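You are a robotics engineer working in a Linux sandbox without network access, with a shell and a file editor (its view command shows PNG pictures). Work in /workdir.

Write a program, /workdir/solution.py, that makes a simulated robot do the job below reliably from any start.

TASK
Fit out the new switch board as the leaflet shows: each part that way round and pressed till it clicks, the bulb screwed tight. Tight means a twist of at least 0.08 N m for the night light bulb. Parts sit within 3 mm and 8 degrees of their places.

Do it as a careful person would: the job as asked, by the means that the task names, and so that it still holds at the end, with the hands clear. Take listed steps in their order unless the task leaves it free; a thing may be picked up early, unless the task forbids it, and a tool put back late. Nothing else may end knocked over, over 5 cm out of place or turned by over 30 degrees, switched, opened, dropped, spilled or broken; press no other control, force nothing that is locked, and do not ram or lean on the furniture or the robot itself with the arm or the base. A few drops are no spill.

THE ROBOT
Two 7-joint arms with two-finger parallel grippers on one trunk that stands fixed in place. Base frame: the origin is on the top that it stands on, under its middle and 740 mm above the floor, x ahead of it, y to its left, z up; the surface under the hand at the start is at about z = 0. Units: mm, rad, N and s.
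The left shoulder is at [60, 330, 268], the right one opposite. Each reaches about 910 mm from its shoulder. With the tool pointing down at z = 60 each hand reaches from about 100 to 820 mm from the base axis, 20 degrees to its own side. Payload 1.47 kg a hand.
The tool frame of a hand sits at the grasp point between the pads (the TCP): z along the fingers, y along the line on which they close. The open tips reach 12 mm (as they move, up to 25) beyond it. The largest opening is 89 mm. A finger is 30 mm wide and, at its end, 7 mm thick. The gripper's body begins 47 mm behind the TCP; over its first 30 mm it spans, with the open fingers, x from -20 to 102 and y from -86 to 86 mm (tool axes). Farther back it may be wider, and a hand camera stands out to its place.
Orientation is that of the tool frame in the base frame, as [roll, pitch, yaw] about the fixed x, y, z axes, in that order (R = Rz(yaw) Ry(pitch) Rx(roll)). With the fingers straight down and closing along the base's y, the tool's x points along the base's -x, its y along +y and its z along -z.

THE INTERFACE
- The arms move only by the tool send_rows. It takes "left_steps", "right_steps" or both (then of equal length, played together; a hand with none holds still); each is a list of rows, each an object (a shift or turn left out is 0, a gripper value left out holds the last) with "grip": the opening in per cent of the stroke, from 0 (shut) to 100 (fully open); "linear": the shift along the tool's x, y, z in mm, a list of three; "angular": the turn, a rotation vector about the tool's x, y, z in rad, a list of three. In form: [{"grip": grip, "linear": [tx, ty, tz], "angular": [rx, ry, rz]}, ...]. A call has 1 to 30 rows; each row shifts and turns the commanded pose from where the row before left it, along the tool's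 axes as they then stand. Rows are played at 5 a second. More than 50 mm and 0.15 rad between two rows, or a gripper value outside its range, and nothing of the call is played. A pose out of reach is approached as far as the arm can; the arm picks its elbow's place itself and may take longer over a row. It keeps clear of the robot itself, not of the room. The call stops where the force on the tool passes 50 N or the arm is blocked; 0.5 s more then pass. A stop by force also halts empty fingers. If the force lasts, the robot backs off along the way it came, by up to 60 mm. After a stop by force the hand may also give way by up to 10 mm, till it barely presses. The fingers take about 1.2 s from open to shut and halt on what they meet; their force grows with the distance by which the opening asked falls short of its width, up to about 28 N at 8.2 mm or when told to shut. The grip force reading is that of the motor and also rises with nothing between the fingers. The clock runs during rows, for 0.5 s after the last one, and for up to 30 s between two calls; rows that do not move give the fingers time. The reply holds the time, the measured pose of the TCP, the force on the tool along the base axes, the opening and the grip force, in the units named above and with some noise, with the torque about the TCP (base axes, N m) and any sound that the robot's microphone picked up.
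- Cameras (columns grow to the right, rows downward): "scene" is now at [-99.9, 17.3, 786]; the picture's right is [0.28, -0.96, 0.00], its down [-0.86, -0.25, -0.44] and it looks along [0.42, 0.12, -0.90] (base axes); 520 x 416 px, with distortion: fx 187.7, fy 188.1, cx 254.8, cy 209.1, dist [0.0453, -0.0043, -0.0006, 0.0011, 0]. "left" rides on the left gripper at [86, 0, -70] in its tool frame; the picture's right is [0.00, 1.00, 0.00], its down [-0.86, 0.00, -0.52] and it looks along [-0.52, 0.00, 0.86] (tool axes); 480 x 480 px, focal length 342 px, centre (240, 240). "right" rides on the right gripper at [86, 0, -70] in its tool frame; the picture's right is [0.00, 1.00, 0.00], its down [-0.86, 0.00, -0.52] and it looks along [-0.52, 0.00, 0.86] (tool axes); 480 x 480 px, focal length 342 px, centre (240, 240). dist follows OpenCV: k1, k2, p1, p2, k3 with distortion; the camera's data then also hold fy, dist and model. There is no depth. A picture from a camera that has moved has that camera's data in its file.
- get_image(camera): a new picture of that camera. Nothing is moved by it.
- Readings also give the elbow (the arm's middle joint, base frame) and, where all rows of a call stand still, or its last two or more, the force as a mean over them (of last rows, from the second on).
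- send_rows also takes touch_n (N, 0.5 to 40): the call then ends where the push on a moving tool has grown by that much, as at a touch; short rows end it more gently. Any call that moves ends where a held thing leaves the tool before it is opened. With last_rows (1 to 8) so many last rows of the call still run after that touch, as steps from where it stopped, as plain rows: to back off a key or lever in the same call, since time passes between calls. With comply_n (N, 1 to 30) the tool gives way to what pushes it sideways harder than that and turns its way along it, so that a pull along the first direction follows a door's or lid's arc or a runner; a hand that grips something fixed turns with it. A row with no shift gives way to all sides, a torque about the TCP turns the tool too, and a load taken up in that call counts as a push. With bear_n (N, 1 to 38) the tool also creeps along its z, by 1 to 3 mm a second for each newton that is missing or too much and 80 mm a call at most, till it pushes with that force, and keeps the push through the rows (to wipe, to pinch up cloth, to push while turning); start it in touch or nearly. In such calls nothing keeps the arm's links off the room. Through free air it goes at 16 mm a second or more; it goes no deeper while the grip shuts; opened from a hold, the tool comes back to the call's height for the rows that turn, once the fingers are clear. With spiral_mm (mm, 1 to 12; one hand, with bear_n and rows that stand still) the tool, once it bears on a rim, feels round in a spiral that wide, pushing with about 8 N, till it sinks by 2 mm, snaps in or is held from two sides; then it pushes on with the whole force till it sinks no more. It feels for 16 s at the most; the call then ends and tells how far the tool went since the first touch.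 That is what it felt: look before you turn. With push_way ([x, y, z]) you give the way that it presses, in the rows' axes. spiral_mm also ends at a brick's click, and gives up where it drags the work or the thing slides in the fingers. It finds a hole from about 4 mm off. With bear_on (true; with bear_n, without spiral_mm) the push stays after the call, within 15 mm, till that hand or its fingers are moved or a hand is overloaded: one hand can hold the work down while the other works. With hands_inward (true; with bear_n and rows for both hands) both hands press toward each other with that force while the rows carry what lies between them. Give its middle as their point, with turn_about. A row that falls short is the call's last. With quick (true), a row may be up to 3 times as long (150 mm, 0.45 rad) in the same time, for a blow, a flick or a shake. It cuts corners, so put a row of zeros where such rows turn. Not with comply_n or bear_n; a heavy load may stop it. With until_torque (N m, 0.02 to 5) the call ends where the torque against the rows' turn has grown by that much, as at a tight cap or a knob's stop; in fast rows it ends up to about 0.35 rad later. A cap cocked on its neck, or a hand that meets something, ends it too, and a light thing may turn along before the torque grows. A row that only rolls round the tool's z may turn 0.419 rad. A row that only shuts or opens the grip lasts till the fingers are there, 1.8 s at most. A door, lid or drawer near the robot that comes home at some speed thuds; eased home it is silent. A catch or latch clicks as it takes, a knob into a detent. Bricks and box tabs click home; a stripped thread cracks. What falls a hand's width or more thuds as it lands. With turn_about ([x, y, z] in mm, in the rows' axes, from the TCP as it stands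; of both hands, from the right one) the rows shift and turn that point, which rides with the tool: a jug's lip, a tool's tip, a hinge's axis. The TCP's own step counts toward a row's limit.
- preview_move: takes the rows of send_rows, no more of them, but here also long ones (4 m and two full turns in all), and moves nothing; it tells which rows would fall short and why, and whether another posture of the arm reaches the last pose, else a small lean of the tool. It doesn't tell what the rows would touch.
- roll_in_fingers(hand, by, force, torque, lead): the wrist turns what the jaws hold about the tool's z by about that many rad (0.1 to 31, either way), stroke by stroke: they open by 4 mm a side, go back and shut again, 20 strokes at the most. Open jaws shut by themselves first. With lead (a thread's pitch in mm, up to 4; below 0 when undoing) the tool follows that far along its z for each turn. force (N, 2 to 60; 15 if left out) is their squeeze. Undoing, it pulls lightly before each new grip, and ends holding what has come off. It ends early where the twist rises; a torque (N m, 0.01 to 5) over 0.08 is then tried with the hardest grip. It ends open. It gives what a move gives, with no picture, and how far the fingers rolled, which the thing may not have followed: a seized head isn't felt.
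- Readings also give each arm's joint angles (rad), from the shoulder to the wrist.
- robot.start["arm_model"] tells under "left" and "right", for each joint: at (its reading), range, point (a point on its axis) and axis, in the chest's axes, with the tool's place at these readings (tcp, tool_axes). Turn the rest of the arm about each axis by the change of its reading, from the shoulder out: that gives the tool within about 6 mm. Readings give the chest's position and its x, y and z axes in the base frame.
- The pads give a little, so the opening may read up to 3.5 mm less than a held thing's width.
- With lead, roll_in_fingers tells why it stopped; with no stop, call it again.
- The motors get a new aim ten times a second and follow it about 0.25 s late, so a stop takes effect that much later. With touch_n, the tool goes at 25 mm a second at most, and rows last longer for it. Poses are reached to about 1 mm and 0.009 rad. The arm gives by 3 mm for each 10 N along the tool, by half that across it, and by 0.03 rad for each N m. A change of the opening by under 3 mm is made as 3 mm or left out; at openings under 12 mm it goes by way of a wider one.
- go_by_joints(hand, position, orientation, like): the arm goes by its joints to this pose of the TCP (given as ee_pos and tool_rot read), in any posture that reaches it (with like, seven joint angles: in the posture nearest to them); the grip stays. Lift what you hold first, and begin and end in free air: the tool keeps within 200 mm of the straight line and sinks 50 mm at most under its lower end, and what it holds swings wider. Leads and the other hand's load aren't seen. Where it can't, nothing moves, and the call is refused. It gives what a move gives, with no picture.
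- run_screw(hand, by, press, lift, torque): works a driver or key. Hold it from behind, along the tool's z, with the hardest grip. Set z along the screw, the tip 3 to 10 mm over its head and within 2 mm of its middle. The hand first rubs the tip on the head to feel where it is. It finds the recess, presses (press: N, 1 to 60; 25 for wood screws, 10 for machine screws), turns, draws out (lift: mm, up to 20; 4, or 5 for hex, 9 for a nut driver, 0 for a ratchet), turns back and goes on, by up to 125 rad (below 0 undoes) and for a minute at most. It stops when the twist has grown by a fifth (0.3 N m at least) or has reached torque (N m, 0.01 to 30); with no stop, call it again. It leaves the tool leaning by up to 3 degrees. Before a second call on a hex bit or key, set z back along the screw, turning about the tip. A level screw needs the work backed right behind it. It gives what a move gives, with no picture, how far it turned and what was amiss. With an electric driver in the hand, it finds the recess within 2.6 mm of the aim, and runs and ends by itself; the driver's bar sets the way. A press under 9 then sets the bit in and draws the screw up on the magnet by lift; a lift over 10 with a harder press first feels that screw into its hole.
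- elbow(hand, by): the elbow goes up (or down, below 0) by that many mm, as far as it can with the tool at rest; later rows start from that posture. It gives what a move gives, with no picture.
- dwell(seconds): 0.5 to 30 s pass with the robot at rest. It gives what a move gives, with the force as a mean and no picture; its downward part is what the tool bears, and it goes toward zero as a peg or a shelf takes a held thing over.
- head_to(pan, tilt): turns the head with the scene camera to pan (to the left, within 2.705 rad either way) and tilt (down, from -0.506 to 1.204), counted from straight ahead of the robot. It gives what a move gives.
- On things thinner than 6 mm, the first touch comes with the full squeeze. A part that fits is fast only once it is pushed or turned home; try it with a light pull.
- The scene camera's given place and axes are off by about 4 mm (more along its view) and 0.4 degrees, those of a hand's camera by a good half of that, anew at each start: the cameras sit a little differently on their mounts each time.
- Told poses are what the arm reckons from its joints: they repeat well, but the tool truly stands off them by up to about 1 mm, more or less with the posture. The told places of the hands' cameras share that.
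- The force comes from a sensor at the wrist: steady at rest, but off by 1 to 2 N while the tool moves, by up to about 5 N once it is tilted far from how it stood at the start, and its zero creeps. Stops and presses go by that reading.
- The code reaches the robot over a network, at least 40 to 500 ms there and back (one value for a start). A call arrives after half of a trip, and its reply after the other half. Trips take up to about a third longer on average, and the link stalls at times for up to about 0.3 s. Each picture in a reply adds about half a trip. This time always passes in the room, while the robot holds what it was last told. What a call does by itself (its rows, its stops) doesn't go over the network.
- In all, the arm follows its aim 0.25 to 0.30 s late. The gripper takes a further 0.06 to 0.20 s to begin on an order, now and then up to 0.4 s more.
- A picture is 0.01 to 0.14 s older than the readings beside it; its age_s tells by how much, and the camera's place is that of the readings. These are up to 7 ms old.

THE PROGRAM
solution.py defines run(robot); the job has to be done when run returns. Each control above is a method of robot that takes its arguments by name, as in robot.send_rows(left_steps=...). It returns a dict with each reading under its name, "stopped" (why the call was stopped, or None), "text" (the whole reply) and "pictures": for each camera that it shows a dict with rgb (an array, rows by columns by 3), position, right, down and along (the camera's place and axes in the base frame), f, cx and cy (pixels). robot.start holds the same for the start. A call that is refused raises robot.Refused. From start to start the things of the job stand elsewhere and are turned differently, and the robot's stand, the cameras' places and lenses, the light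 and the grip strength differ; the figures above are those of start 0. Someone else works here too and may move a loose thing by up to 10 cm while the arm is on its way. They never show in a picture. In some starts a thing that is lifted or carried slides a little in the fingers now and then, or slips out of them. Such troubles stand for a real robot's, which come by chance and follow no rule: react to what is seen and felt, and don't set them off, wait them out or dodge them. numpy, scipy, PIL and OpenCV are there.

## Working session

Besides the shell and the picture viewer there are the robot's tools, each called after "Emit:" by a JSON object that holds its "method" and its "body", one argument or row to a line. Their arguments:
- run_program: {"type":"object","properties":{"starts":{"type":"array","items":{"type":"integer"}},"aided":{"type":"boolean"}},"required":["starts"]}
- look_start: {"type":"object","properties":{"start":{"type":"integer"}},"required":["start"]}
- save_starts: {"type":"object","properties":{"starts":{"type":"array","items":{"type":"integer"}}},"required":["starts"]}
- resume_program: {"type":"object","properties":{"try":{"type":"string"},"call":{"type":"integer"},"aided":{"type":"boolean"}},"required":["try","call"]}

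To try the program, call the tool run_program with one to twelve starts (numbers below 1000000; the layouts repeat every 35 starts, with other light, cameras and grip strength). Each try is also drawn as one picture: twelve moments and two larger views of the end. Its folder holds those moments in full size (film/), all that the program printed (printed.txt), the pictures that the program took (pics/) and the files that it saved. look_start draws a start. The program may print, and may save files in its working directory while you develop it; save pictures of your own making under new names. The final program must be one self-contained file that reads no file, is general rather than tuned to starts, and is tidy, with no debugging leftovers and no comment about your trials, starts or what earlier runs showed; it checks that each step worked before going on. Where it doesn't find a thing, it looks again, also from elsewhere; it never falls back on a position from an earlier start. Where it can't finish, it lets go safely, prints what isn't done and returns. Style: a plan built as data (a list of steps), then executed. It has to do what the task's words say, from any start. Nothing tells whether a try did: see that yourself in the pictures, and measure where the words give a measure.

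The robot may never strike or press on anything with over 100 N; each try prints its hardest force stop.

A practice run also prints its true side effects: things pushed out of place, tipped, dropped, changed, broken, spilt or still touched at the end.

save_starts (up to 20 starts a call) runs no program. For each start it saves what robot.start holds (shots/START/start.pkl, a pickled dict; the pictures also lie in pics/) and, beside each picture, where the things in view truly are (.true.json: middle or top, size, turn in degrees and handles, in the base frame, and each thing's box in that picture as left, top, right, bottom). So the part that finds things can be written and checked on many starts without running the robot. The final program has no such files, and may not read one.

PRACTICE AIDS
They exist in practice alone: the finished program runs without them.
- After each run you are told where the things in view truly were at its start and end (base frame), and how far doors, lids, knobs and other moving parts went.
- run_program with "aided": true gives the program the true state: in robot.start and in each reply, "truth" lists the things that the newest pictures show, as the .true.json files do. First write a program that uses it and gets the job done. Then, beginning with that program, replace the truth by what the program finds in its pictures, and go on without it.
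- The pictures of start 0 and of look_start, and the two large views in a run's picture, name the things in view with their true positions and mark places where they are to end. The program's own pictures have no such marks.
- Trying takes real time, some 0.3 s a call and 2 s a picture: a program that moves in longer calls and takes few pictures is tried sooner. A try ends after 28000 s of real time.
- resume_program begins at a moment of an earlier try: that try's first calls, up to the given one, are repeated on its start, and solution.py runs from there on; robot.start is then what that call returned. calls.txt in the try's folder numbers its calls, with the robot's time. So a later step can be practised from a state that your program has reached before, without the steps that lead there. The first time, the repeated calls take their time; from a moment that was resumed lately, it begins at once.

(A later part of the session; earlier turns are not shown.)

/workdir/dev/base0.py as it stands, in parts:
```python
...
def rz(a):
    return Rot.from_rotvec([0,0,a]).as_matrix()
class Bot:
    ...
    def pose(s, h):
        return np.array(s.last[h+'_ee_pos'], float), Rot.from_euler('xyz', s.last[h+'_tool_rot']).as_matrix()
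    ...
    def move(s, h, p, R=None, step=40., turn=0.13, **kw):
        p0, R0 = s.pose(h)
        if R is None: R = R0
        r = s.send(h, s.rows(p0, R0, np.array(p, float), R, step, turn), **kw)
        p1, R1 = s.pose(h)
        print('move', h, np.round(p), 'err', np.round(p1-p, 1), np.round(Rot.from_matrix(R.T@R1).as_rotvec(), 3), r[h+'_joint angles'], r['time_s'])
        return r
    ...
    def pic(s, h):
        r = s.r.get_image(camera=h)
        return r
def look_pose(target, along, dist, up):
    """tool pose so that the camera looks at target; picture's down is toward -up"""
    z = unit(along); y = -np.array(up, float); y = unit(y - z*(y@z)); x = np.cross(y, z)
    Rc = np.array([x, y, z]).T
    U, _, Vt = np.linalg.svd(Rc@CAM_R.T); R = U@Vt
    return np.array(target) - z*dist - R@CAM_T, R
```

```bash
cd /workdir; ls runs/004_start0 runs/004_start0/*/; head -c 3500 runs/004_start0/printed.txt | tail -c 1500; head -5 runs/004_start0/calls.txt; cat > dev/mont.py <<'EOF'
import sys, glob
from PIL import Image, ImageDraw
# usage: mont.py out cols scale rot files...
out, cols, scale, rot = sys.argv[1], int(sys.argv[2]), float(sys.argv[3]), int(sys.argv[4])
fs = sys.argv[5:]
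ims = [Image.open(f).convert('RGB') for f in fs]
ims = [im.rotate(rot).resize((int(im.width*scale), int(im.height*scale)), Image.LANCZOS) for im in ims]
w = max(i.width for i in ims); h = max(i.height for i in ims)
W = Image.new('RGB', (w*min(cols,len(ims)), h*((len(ims)+cols-1)//cols)))
for i, im in enumerate(ims):
    ImageDraw.Draw(im).text((3,3), fs[i].split('/')[-1][:-4], fill=(255,255,0))
    W.paste(im, (w*(i%cols), h*(i//cols)))
W.save(out)
EOF
python3 dev/mont.py v/a.png 4 1 180 $(ls runs/004_start0/pics/*left.png | tail -12)
```

```text
runs/004_start0:
calls.txt
film
film.png
pics
printed.txt
solution.py

runs/004_start0/film/:
00_0s.png
01_5s.png
02_5s.png
03_10s.png
04_10s.png
05_16s.png
06_16s.png
07_21s.png
08_21s.png
09_25s.png
10_25s.png
11_25s.png

runs/004_start0/pics/:
000_left.json
000_left.png
000_right.json
000_right.png
000_scene.json
000_scene.png
005_left.json
005_left.png
008_left.json
008_left.png
010_left.json
010_left.png
012_left.json
012_left.png
014_left.json
014_left.png
017_left.json
017_left.png
019_left.json
019_left.png
021_left.json
021_left.png
023_left.json
023_left.png
026_left.json
026_left.png
028_left.json
028_left.png
030_left.json
030_left.png
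032_left.json
032_left.png
033_scene.json
033_scene.png
new__', '__reduce__', '__reduce_ex__', '__repr__', '__setattr__', '__sizeof__', '__static_attributes__', '__str__', '__subclasshook__', '__weakref__', '_answer', '_n', 'start']
move right [389.  44. 385.] err [-0.5 -0.4 -0.5] [0. 0. 0.] [0.735, 0.091, 0.122, 1.485, -0.01, 1.567, -2.285] 1.2
move right [ 200 -500  420] err [-0.3  0.1 -0.5] [-0.002 -0.     0.   ] [0.96, -1.326, -0.449, 2.012, -0.614, 2.327, -2.749] 5.0
time_s: 5.0
left_ee_pos: [334.5, 509.8, 359.7]
left_tool_rot: [-3.141, -0.002, 3.142]
left_force: [0.1, 0.0, 0.1]
left_wrist_torque: [-0.01, 0.01, 0.0]
left_width: 88.7
left_grasp_force: 0.0
left_joint angles: [-0.956, -0.525, 0.272, 2.129, 0.134, 1.522, 2.416]
left_elbow: [11.9, 237.9, 546.9]
right_ee_pos: [199.7, -499.9, 419.5]
right_tool_rot: [3.14, 0.0, -3.142]
right_force: [0.3, 0.3, -0.1]
right_wrist_torque: [-0.03, 0.06, -0.01]
right_width: 88.7
right_grasp_force: 0.0
right_joint angles: [0.96, -1.326, -0.449, 2.012, -0.614, 2.327, -2.749]
right_elbow: [-78.0, -566.9, 385.0]
right joints allow a turn about the tool's z of: [6.283, -0.873]
chest position: [0.1, 0.1, 268.0]
chest axes: [[1.0, 0.0, 0.0], [0.0, 1.0, 0.0], [0.0, 0.0, 1.0]]
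head pan, tilt: [0.279, 1.117]
dict_keys(['stopped', 'text', 'time_s', 'left_ee_pos', 'left_tool_rot', 'left_force', 'left_wrist_torque', 'left_width', 'left_grasp_force', 'left_joint angles', 'left_elbow', 'right_ee_pos', 'right_tool_rot', 'right_force', 'right_wrist_torque', 'right_width', 'right_grasp_force', 'right_joint 1 1.2 s send_rows
2 5.0 s send_rows
3 8.4 s send_rows
4 8.5 s get_image
5 10.3 s send_rows
```

View /workdir/v/a.png

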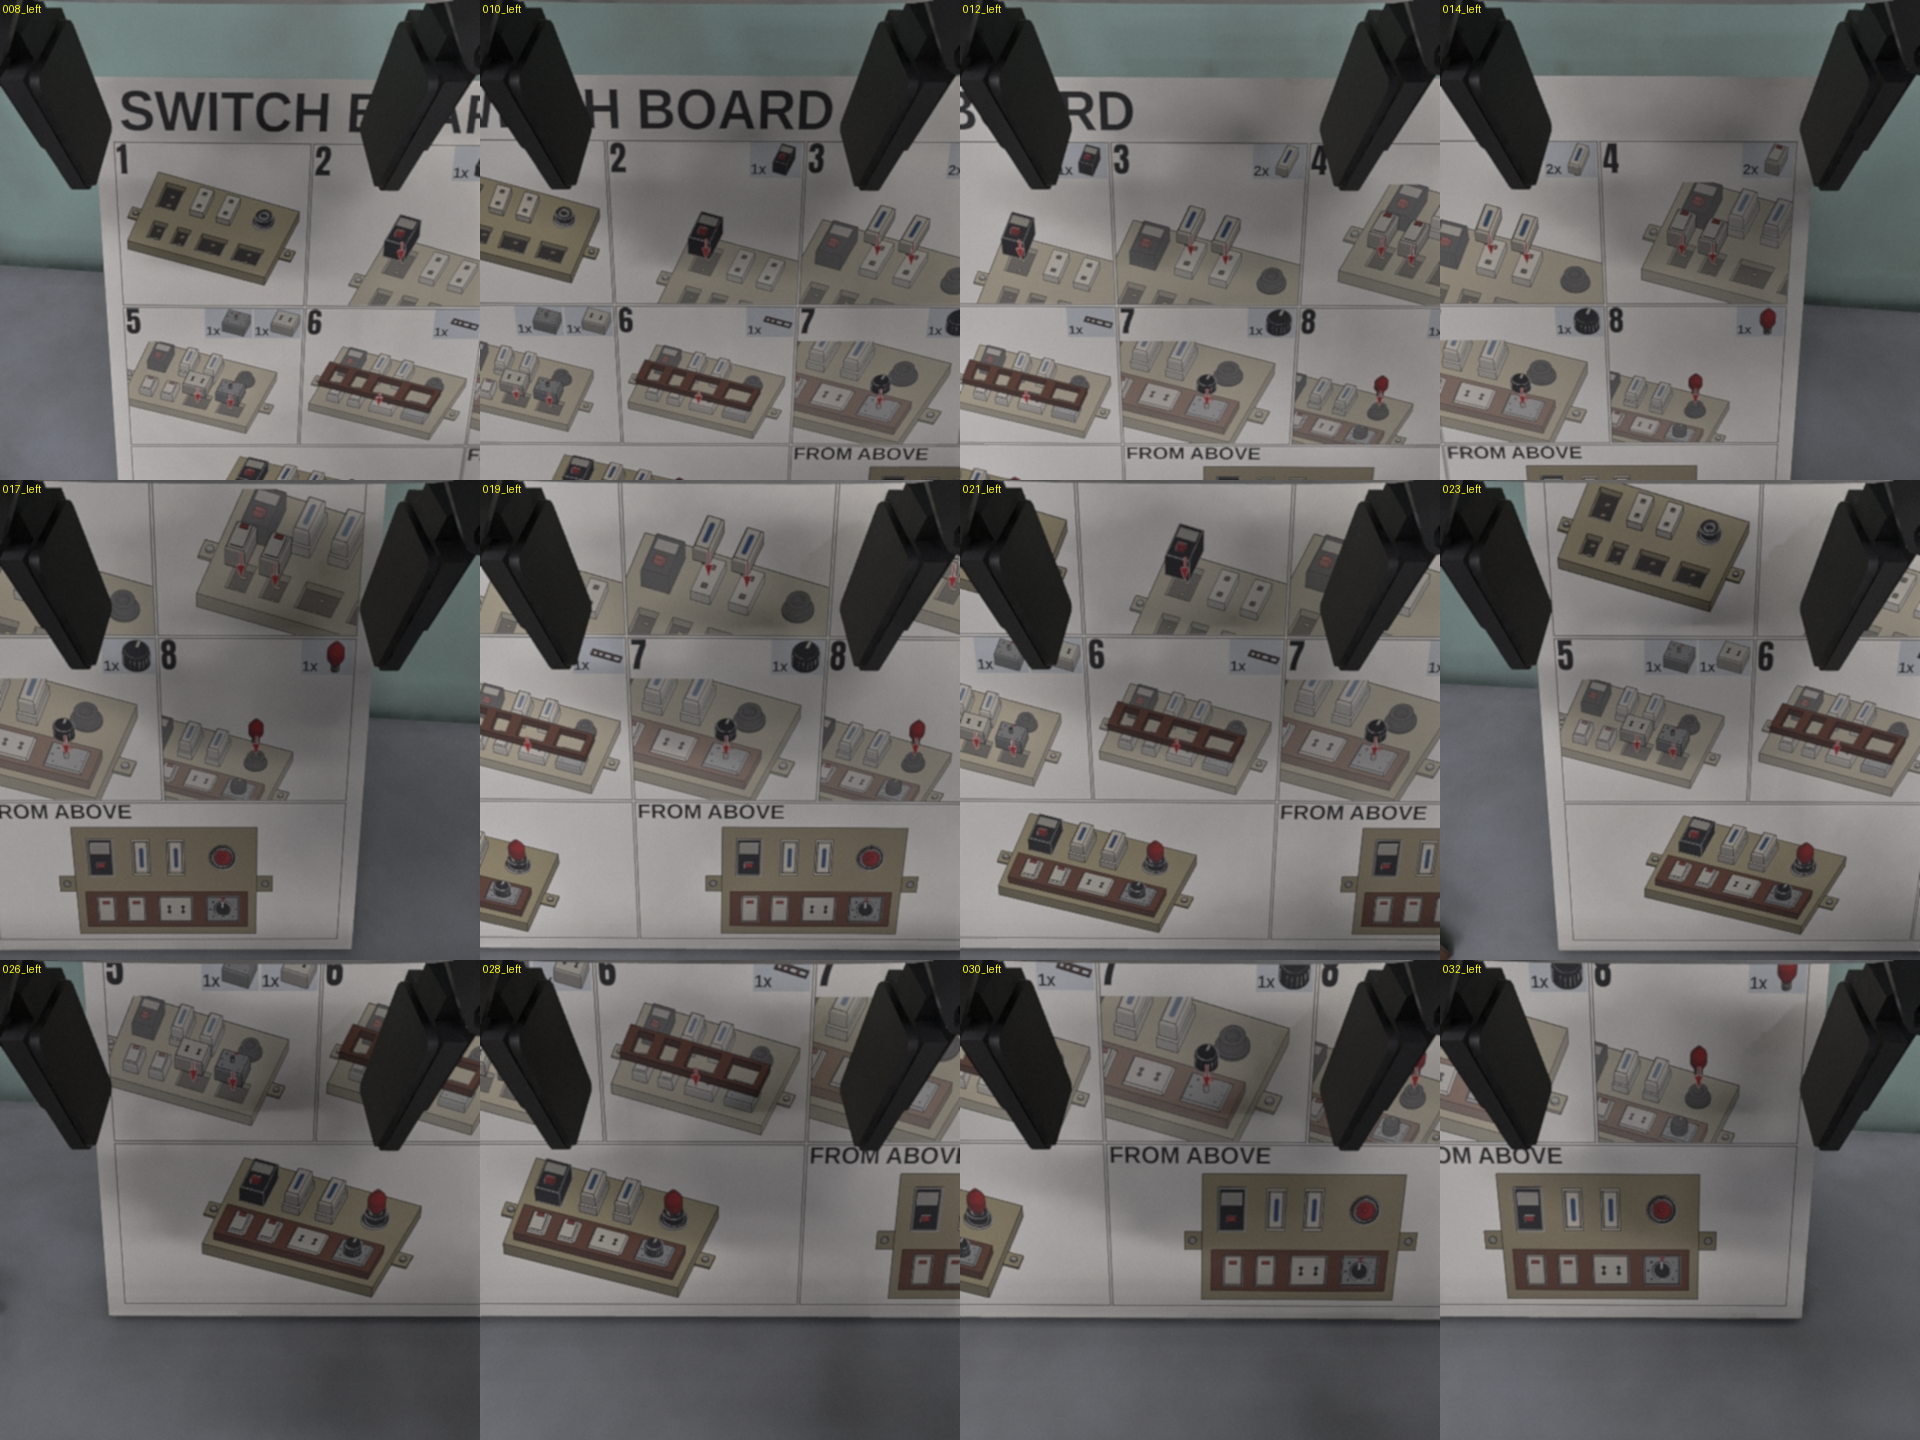

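View /workdir/runs/004_start0/film.png

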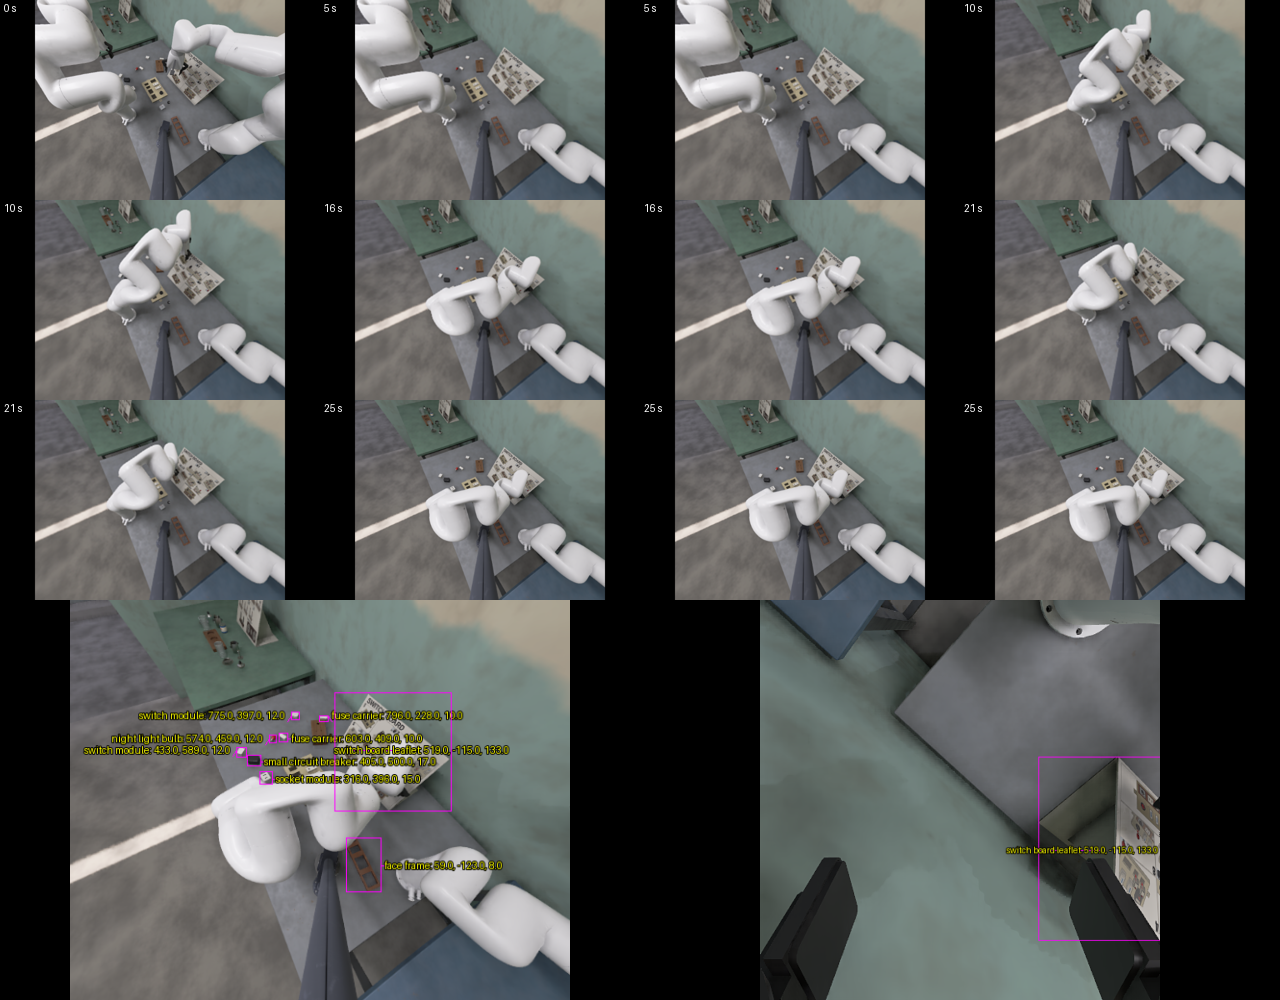

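```bash
cd /workdir; python3 -c "
from PIL import Image, ImageOps
a=Image.open('runs/004_start0/pics/032_left.png').rotate(180).crop((40,200,290,350)).resize((1250,750),Image.LANCZOS)
b=Image.open('runs/004_start0/pics/028_left.png').rotate(180).crop((10,190,260,340)).resize((1250,750),Image.LANCZOS)
W=Image.new('RGB',(1250,1500));W.paste(ImageOps.autocontrast(a),(0,0));W.paste(ImageOps.autocontrast(b),(0,750));W.save('v/a.png')"
cat dev/base0.py > solution.py; cat >> solution.py <<'EOF'
def down(yaw):
    return rz(yaw)@np.diag([-1.,1,-1])
def run(robot):
    b = Bot(robot)
    T = robot.start['truth']
    p, R = b.pose('right')
    b.move('right', p+[0,0,100])
    r = b.move('right', [250,-280,420])
    t0=time.time()
    tg = [('board', np.array([385,205,20.]), 260)]
    for t in T:
        if t['name'] in ('small circuit breaker','fuse carrier','switch module','socket module','night light bulb','parts block') and t['centre'][0]<750:
            tg.append((t['name'], np.array(t['centre']), 150 if t['name']!='parts block' else 200))
    tg += [('fan', np.array([205,65,21.]),160),('knob',np.array([274,20,9.]),150)]
    for name, c, d in tg:
        az0 = math.atan2(c[1]-330, c[0]-60)
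        print(name)
        p, R = b.pose('left'); b.move('left', [p[0],p[1],max(p[2],140)])
        for k,(az, tilt) in enumerate(((0, 0), (0, 0.6), (1.3, 0.6), (-1.3, 0.6), (-2.6, 0.54))):
            a = az0+az; h = np.array([math.cos(a), math.sin(a), 0])
            along = h*math.sin(tilt) + np.array([0,0,-math.cos(tilt)])
            p, R = look_pose(c + (h*25 if tilt else 0), along, d+(25 if tilt else 0), -h)
            if k==0: b.move('left', [p[0],p[1],140], R)
            b.move('left', p, R)
            b.pic('left')
    print(time.time()-t0)
EOF
```

```text
(no output)
```

View /workdir/v/a.png

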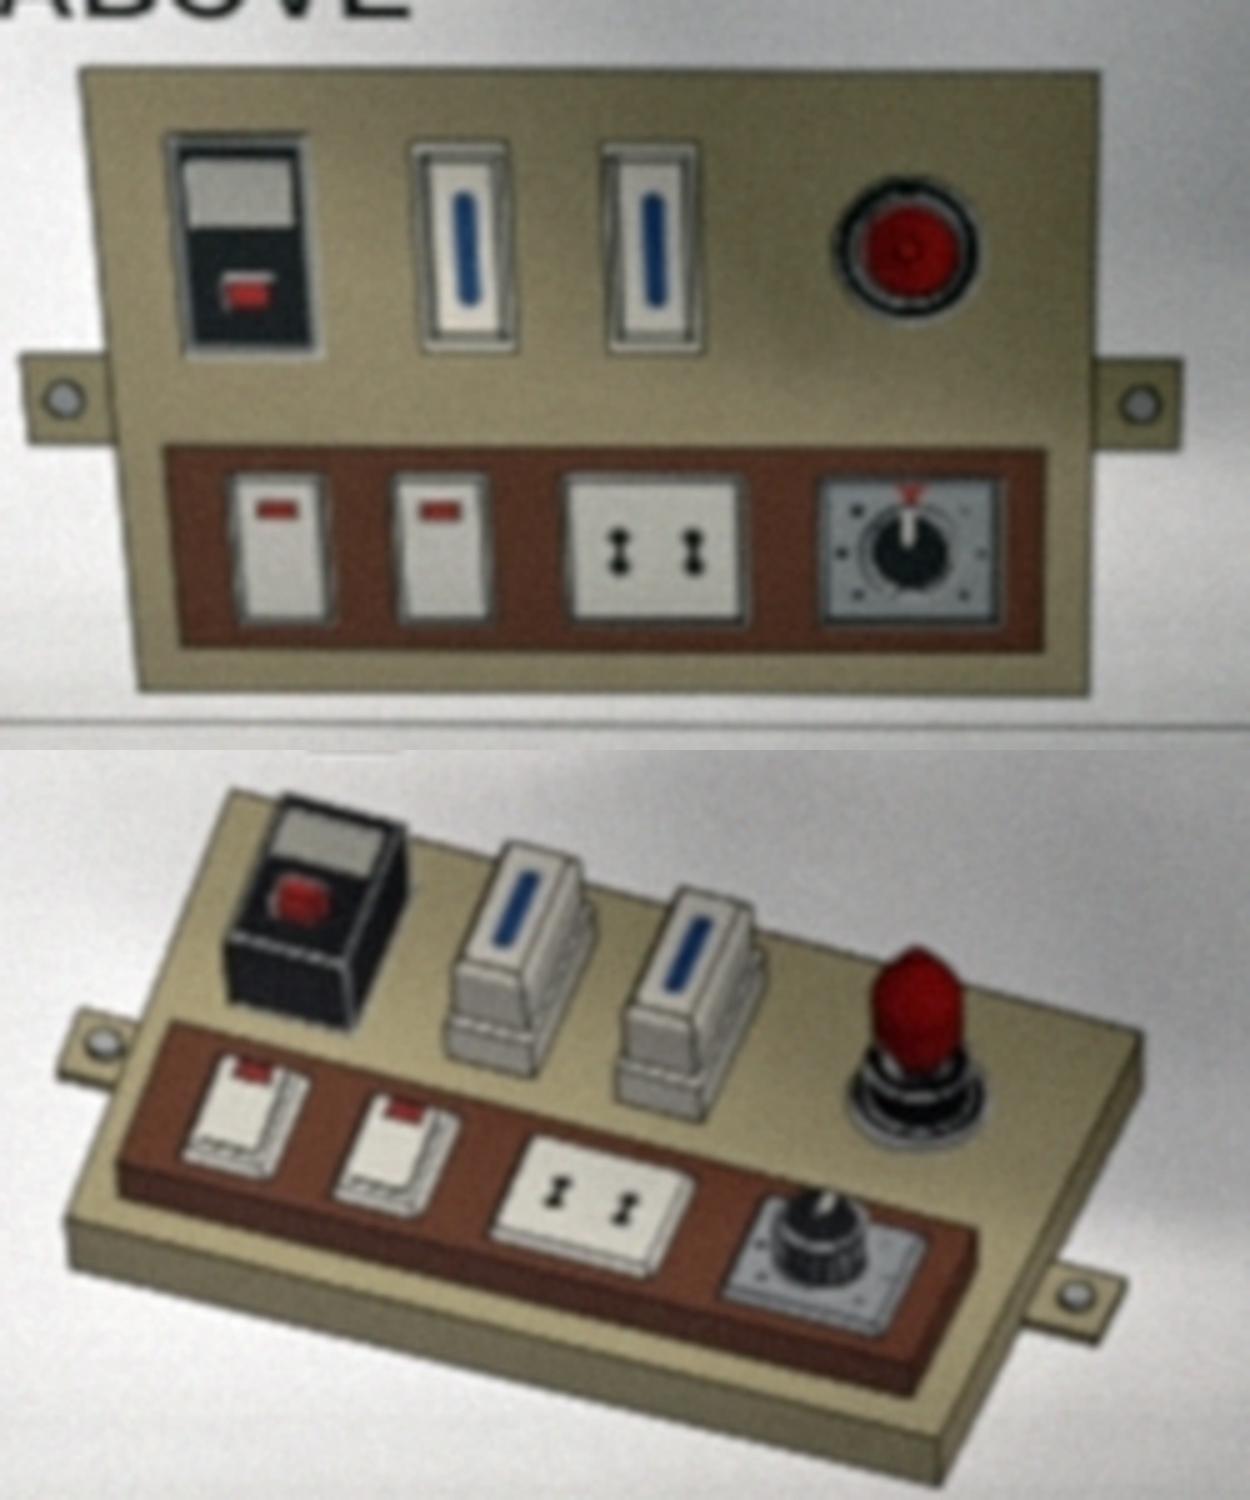

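Emit:
{"method": "run_program", "body": {
  "starts": [0],
  "aided": true
}}

```text
start 0: the program ran to its end; ended at 146 s after 110 calls; force stops 0; side effects: none; picture: runs/005_start0/film.png
truly, at the start (base frame, mm): small circuit breaker middle [405.0, 500.0, 17.0], turned 24.0 degrees; fuse carrier middle [796.0, 228.0, 10.0], turned 7.0 degrees; fuse carrier middle [603.0, 409.0, 10.0], turned 157.0 degrees; switch module middle [433.0, 589.0, 12.0], turned 84.0 degrees; switch module middle [775.0, 397.0, 12.0], turned 176.0 degrees; socket module middle [316.0, 396.0, 15.0], turned 49.0 degrees; fan speed module middle [205.0, 65.0, 21.0], turned -40.0 degrees; face frame middle [59.0, -123.0, 8.0], turned -142.0 degrees; fan speed knob middle [274.0, 20.0, 9.0], turned 156.0 degrees; night light bulb middle [574.0, 459.0, 12.0], turned 66.0 degrees; switch board leaflet middle [519.0, -115.0, 133.0], turned -130.0 degrees; parts block middle [686.0, 225.0, 12.0], turned -160.0 degrees
truly, at the end (base frame, mm): fuse carrier middle [796.0, 228.0, 10.0], turned 7.0 degrees; switch module middle [775.0, 397.0, 12.0], turned 176.0 degrees; fan speed module middle [205.0, 65.0, 21.0], turned -40.0 degrees; face frame middle [59.0, -123.0, 8.0], turned -142.0 degrees; fan speed knob middle [274.0, 20.0, 9.0], turned 156.0 degrees; switch board leaflet middle [519.0, -115.0, 133.0], turned -130.0 degrees
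089, -3.047] 104.4
move left [723. 219. 108.] err [-45.4  71.2  31.3] [-0.023 -0.19   0.09 ] [-0.194, 1.356, 1.532, 0.515, -1.382, 2.087, -3.054] 106.1
move left [674. 227. 133.] err [-0.1  0.1 -0.2] [ 0.001  0.006 -0.008] [-0.682, 1.415, 1.688, 1.459, -1.457, 1.66, -2.508] 107.7
move left [681. 214. 133.] err [ 0.3 -0.3 -0.6] [ 0.002  0.    -0.001] [-0.578, 1.354, 1.618, 1.353, -1.424, 1.682, -1.223] 110.4
move left [685. 237. 133.] err [-1.5 -6.8  0.4] [-0.045 -0.    -0.784] [-0.661, 1.464, 1.737, 1.407, -1.496, 1.693, -3.061] 114.3
move left [690. 227. 135.] err [-7.3  3.7 -1.5] [-0.058 -0.035 -2.087] [-0.661, 1.464, 1.737, 1.407, -1.496, 1.693, -3.06] 115.3
fan
move left [683. 230. 140.] err [ 0.1 -0.3 -0.6] [0.002 0.    0.   ] [-0.654, 1.477, 1.768, 1.4, -1.513, 1.723, -3.061] 116.2
move left [223.  32. 140.] err [-0.1  0.7 -0.7] [-0.005  0.003 -0.003] [-0.188, 1.339, 1.728, 2.044, -0.88, 1.969, -2.241] 119.5
move left [223.  32.  77.] err [-0.2 -0.1 -1. ] [-0.003 -0.001  0.006] [-0.19, 1.415, 1.609, 2.093, -1.007, 1.887, -2.26] 120.5
move left [210.  56. 109.] err [ 0.5 -0.4  1.4] [ 0.001 -0.005 -0.004] [-0.675, 1.529, 1.885, 2.679, -1.319, 1.634, -2.187] 122.3
move left [215.  67. 109.] err [0.  0.1 0. ] [-0.002 -0.002 -0.003] [-0.707, 1.36, 1.892, 2.676, -1.237, 1.559, -0.915] 125.0
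move left [198.  58. 109.] err [ 0.9  0.3 -0.4] [-0.014  0.001 -0.338] [-0.487, 2.054, 1.962, 2.662, -1.468, 2.119, -3.063] 129.5
move left [191.  73. 110.] err [  7.1 -14.6  -0. ] [-0.038 -0.044 -1.64 ] [-0.482, 2.047, 1.965, 2.658, -1.463, 2.119, -3.06] 130.5
knob
move left [198.  58. 140.] err [-1.3 -0.3  0.5] [-0.002  0.    -0.   ] [-0.461, 1.908, 2.049, 2.618, -1.328, 2.047, -3.032] 131.5
move left [295. -11. 140.] err [ 0.6  0.  -1.2] [0.001 0.006 0.002] [-0.052, 1.463, 1.754, 1.71, -1.023, 2.128, -2.279] 134.1
move left [295. -11.  55.] err [-0.2  0.2 -0.1] [ 0.002 -0.001  0.006] [-0.08, 1.576, 1.634, 1.78, -1.168, 2.021, -2.311] 135.3
move left [283.   7.  89.] err [-0.3 -0.3  0.1] [-0.006 -0.001  0.001] [-0.518, 1.628, 1.78, 2.429, -1.499, 1.721, -2.201] 137.1
move left [289.  25.  89.] err [-0.2  0.5 -0.1] [-0.001 -0.001 -0.002] [-0.543, 1.569, 1.78, 2.435, -1.457, 1.74, -0.911] 140.0
move left [264.   8.  89.] err [ 4.4  2.4 -0. ] [-0.022 -0.004 -0.426] [-0.492, 1.843, 1.836, 2.447, -1.55, 1.887, -3.06] 144.5
move left [255.  29.  89.] err [ 13.3 -18.5  -0.2] [-0.048 -0.05  -1.726] [-0.494, 1.843, 1.836, 2.447, -1.548, 1.887, -3.061] 145.4
108.72765779495239
```

```bash
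cd /workdir; F=($(ls runs/005_start0/pics/*left.png | tail -n +2)); echo ${#F[@]}; python3 dev/mont.py v/a.png 5 0.8 180 ${F[@]:0:25}; python3 dev/mont.py v/b.png 5 0.8 180 ${F[@]:25:20}; head -30 runs/005_start0/printed.txt
```

```text
45
move right [389.  44. 385.] err [-0.3 -0.3 -0.6] [0. 0. 0.] [0.735, 0.091, 0.122, 1.485, -0.01, 1.567, -2.285] 1.2
move right [ 250 -280  420] err [ 0.3  0.3 -0.1] [-0.002 -0.     0.   ] [0.611, -0.88, -0.154, 2.152, -0.122, 1.861, -2.663] 3.8
board
move left [334. 510. 360.] err [0.  0.1 0. ] [-0.    -0.002  0.   ] [-0.956, -0.525, 0.272, 2.129, 0.134, 1.522, 2.416] 4.7
move left [420. 192. 140.] err [-0.2  0.2  0.9] [ 0.003 -0.001 -0.002] [-1.815, -0.511, 2.046, 1.939, 0.347, 1.531, 2.822] 8.7
move left [420. 192. 176.] err [-0.5 -0.  -0.2] [-0.002 -0.003  0.006] [-1.78, -0.456, 2.004, 1.897, 0.298, 1.606, 2.845] 9.6
move left [342. 222. 190.] err [ 0.1 -0.9  0.3] [-0.002  0.006 -0.003] [-0.504, -0.838, 0.778, 2.656, 0.616, 1.171, 2.62] 11.5
move left [358. 168. 190.] err [-7.2 25.9 -1.1] [ 0.032 -0.003  0.635] [-0.885, -1.248, 1.047, 2.546, 0.963, 1.513, 3.06] 14.3
move left [389. 251. 190.] err [-0.4  0.5  0.3] [ 0.002 -0.005 -0.001] [-0.799, -0.67, 0.89, 2.517, 0.62, 1.176, 1.171] 18.2
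move left [420. 211. 194.] err [ 0.3 -0.2 -0.1] [-0.001  0.005 -0.004] [-0.614, -0.421, 0.869, 2.407, 0.367, 1.04, 0.197] 21.2
small circuit breaker
move left [420. 211. 194.] err [-0.2  0.3 -0.1] [ 0.     0.    -0.002] [-0.614, -0.421, 0.869, 2.409, 0.367, 1.04, 0.199] 22.1
move left [439. 517. 140.] err [ 0.9  0.3 -0.5] [0.001 0.008 0.   ] [-0.691, 0.405, 0.269, 1.777, -0.082, 1.525, -3.072] 27.4
move left [439. 517.  63.] err [ 0.1 -0.   0.1] [-0.006 -0.003 -0.002] [-0.71, 0.517, 0.288, 1.854, -0.129, 1.335, -3.037] 28.4
move left [419. 507.  97.] err [-0.  -0.1  0.5] [-0.    -0.007  0.004] [-2.447, 0.112, 1.977, 2.531, -0.183, 0.597, -3.009] 30.4
move left [402. 516.  97.] err [ 0.2 -0.2 -0. ] [-0.004  0.002 -0.002] [-2.573, 0.099, 2.091, 2.52, -0.229, 0.672, -1.682] 33.4
move left [416. 488.  97.] err [-1.9  4.  -0.7] [-0.021 -0.006 -0.421] [-1.873, 1.883, 1.876, 2.416, -1.56, 1.941, -3.065] 37.9
move left [394. 482.  97.] err [19.7  9.7 -0.6] [-0.046 -0.047 -1.721] [-1.869, 1.878, 1.876, 2.414, -1.557, 1.943, -3.063] 38.8
fuse carrier
move left [413. 492. 140.] err [-0.4  0.3  0.2] [-0.002 -0.     0.   ] [-1.841, 1.758, 1.972, 2.368, -1.415, 1.925, -3.042] 40.0
move left [640. 414. 140.] err [-8.6  3.1  0.6] [-0.004 -0.022  0.016] [-0.298, 1.356, 1.401, 0.305, -1.255, 2.239, -2.971] 42.6
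move left [640. 414.  56.] err [-1.7  1.1 -0.9] [ 0.006 -0.003 -0.002] [-0.342, 1.482, 1.391, 0.387, -1.255, 2.112, -2.923] 44.2
move left [619. 411.  90.] err [ 1.6 -1.2  0.1] [0.001 0.    0.005] [-1.189, 1.312, 1.541, 1.778, -1.361, 1.447, -2.421] 46.9
move left [605. 425.  90.] err [ 0.5 -0.5  0.9] [ 0.001 -0.003  0.003] [-1.197, 1.206, 1.48, 1.792, -1.286, 1.435, -1.14] 50.7
move left [609. 394.  90.] err [-1.2  7.5 -0.5] [-0.037 -0.003 -0.623] [-1.197, 1.623, 1.765, 1.82, -1.58, 1.71, -3.058] 54.6
move left [587. 396.  90.] err [21.8  6.4 -0.6] [-0.056 -0.039 -1.924] [-1.197, 1.621, 1.765, 1.819, -1.58, 1.71, -3.056] 55.5
switch module
move left [609. 402. 140.] err [-0.1  0.2  0.7] [ 0.    -0.002 -0.   ] [-1.166, 1.576, 1.862, 1.775, -1.52, 1.796, -3.056] 56.7
move left [464. 610. 140.] err [0.2 0.1 0.3] [0.001 0.002 0.001] [-1.365, 1.478, 1.768, 1.306, -1.175, 2.225, -2.426] 59.3
move left [464. 610.  58.] err [-0.5  1.  -0.6] [-0.001  0.003  0.003] [-1.4, 1.599, 1.684, 1.381, -1.281, 2.121, -2.449] 60.6
```

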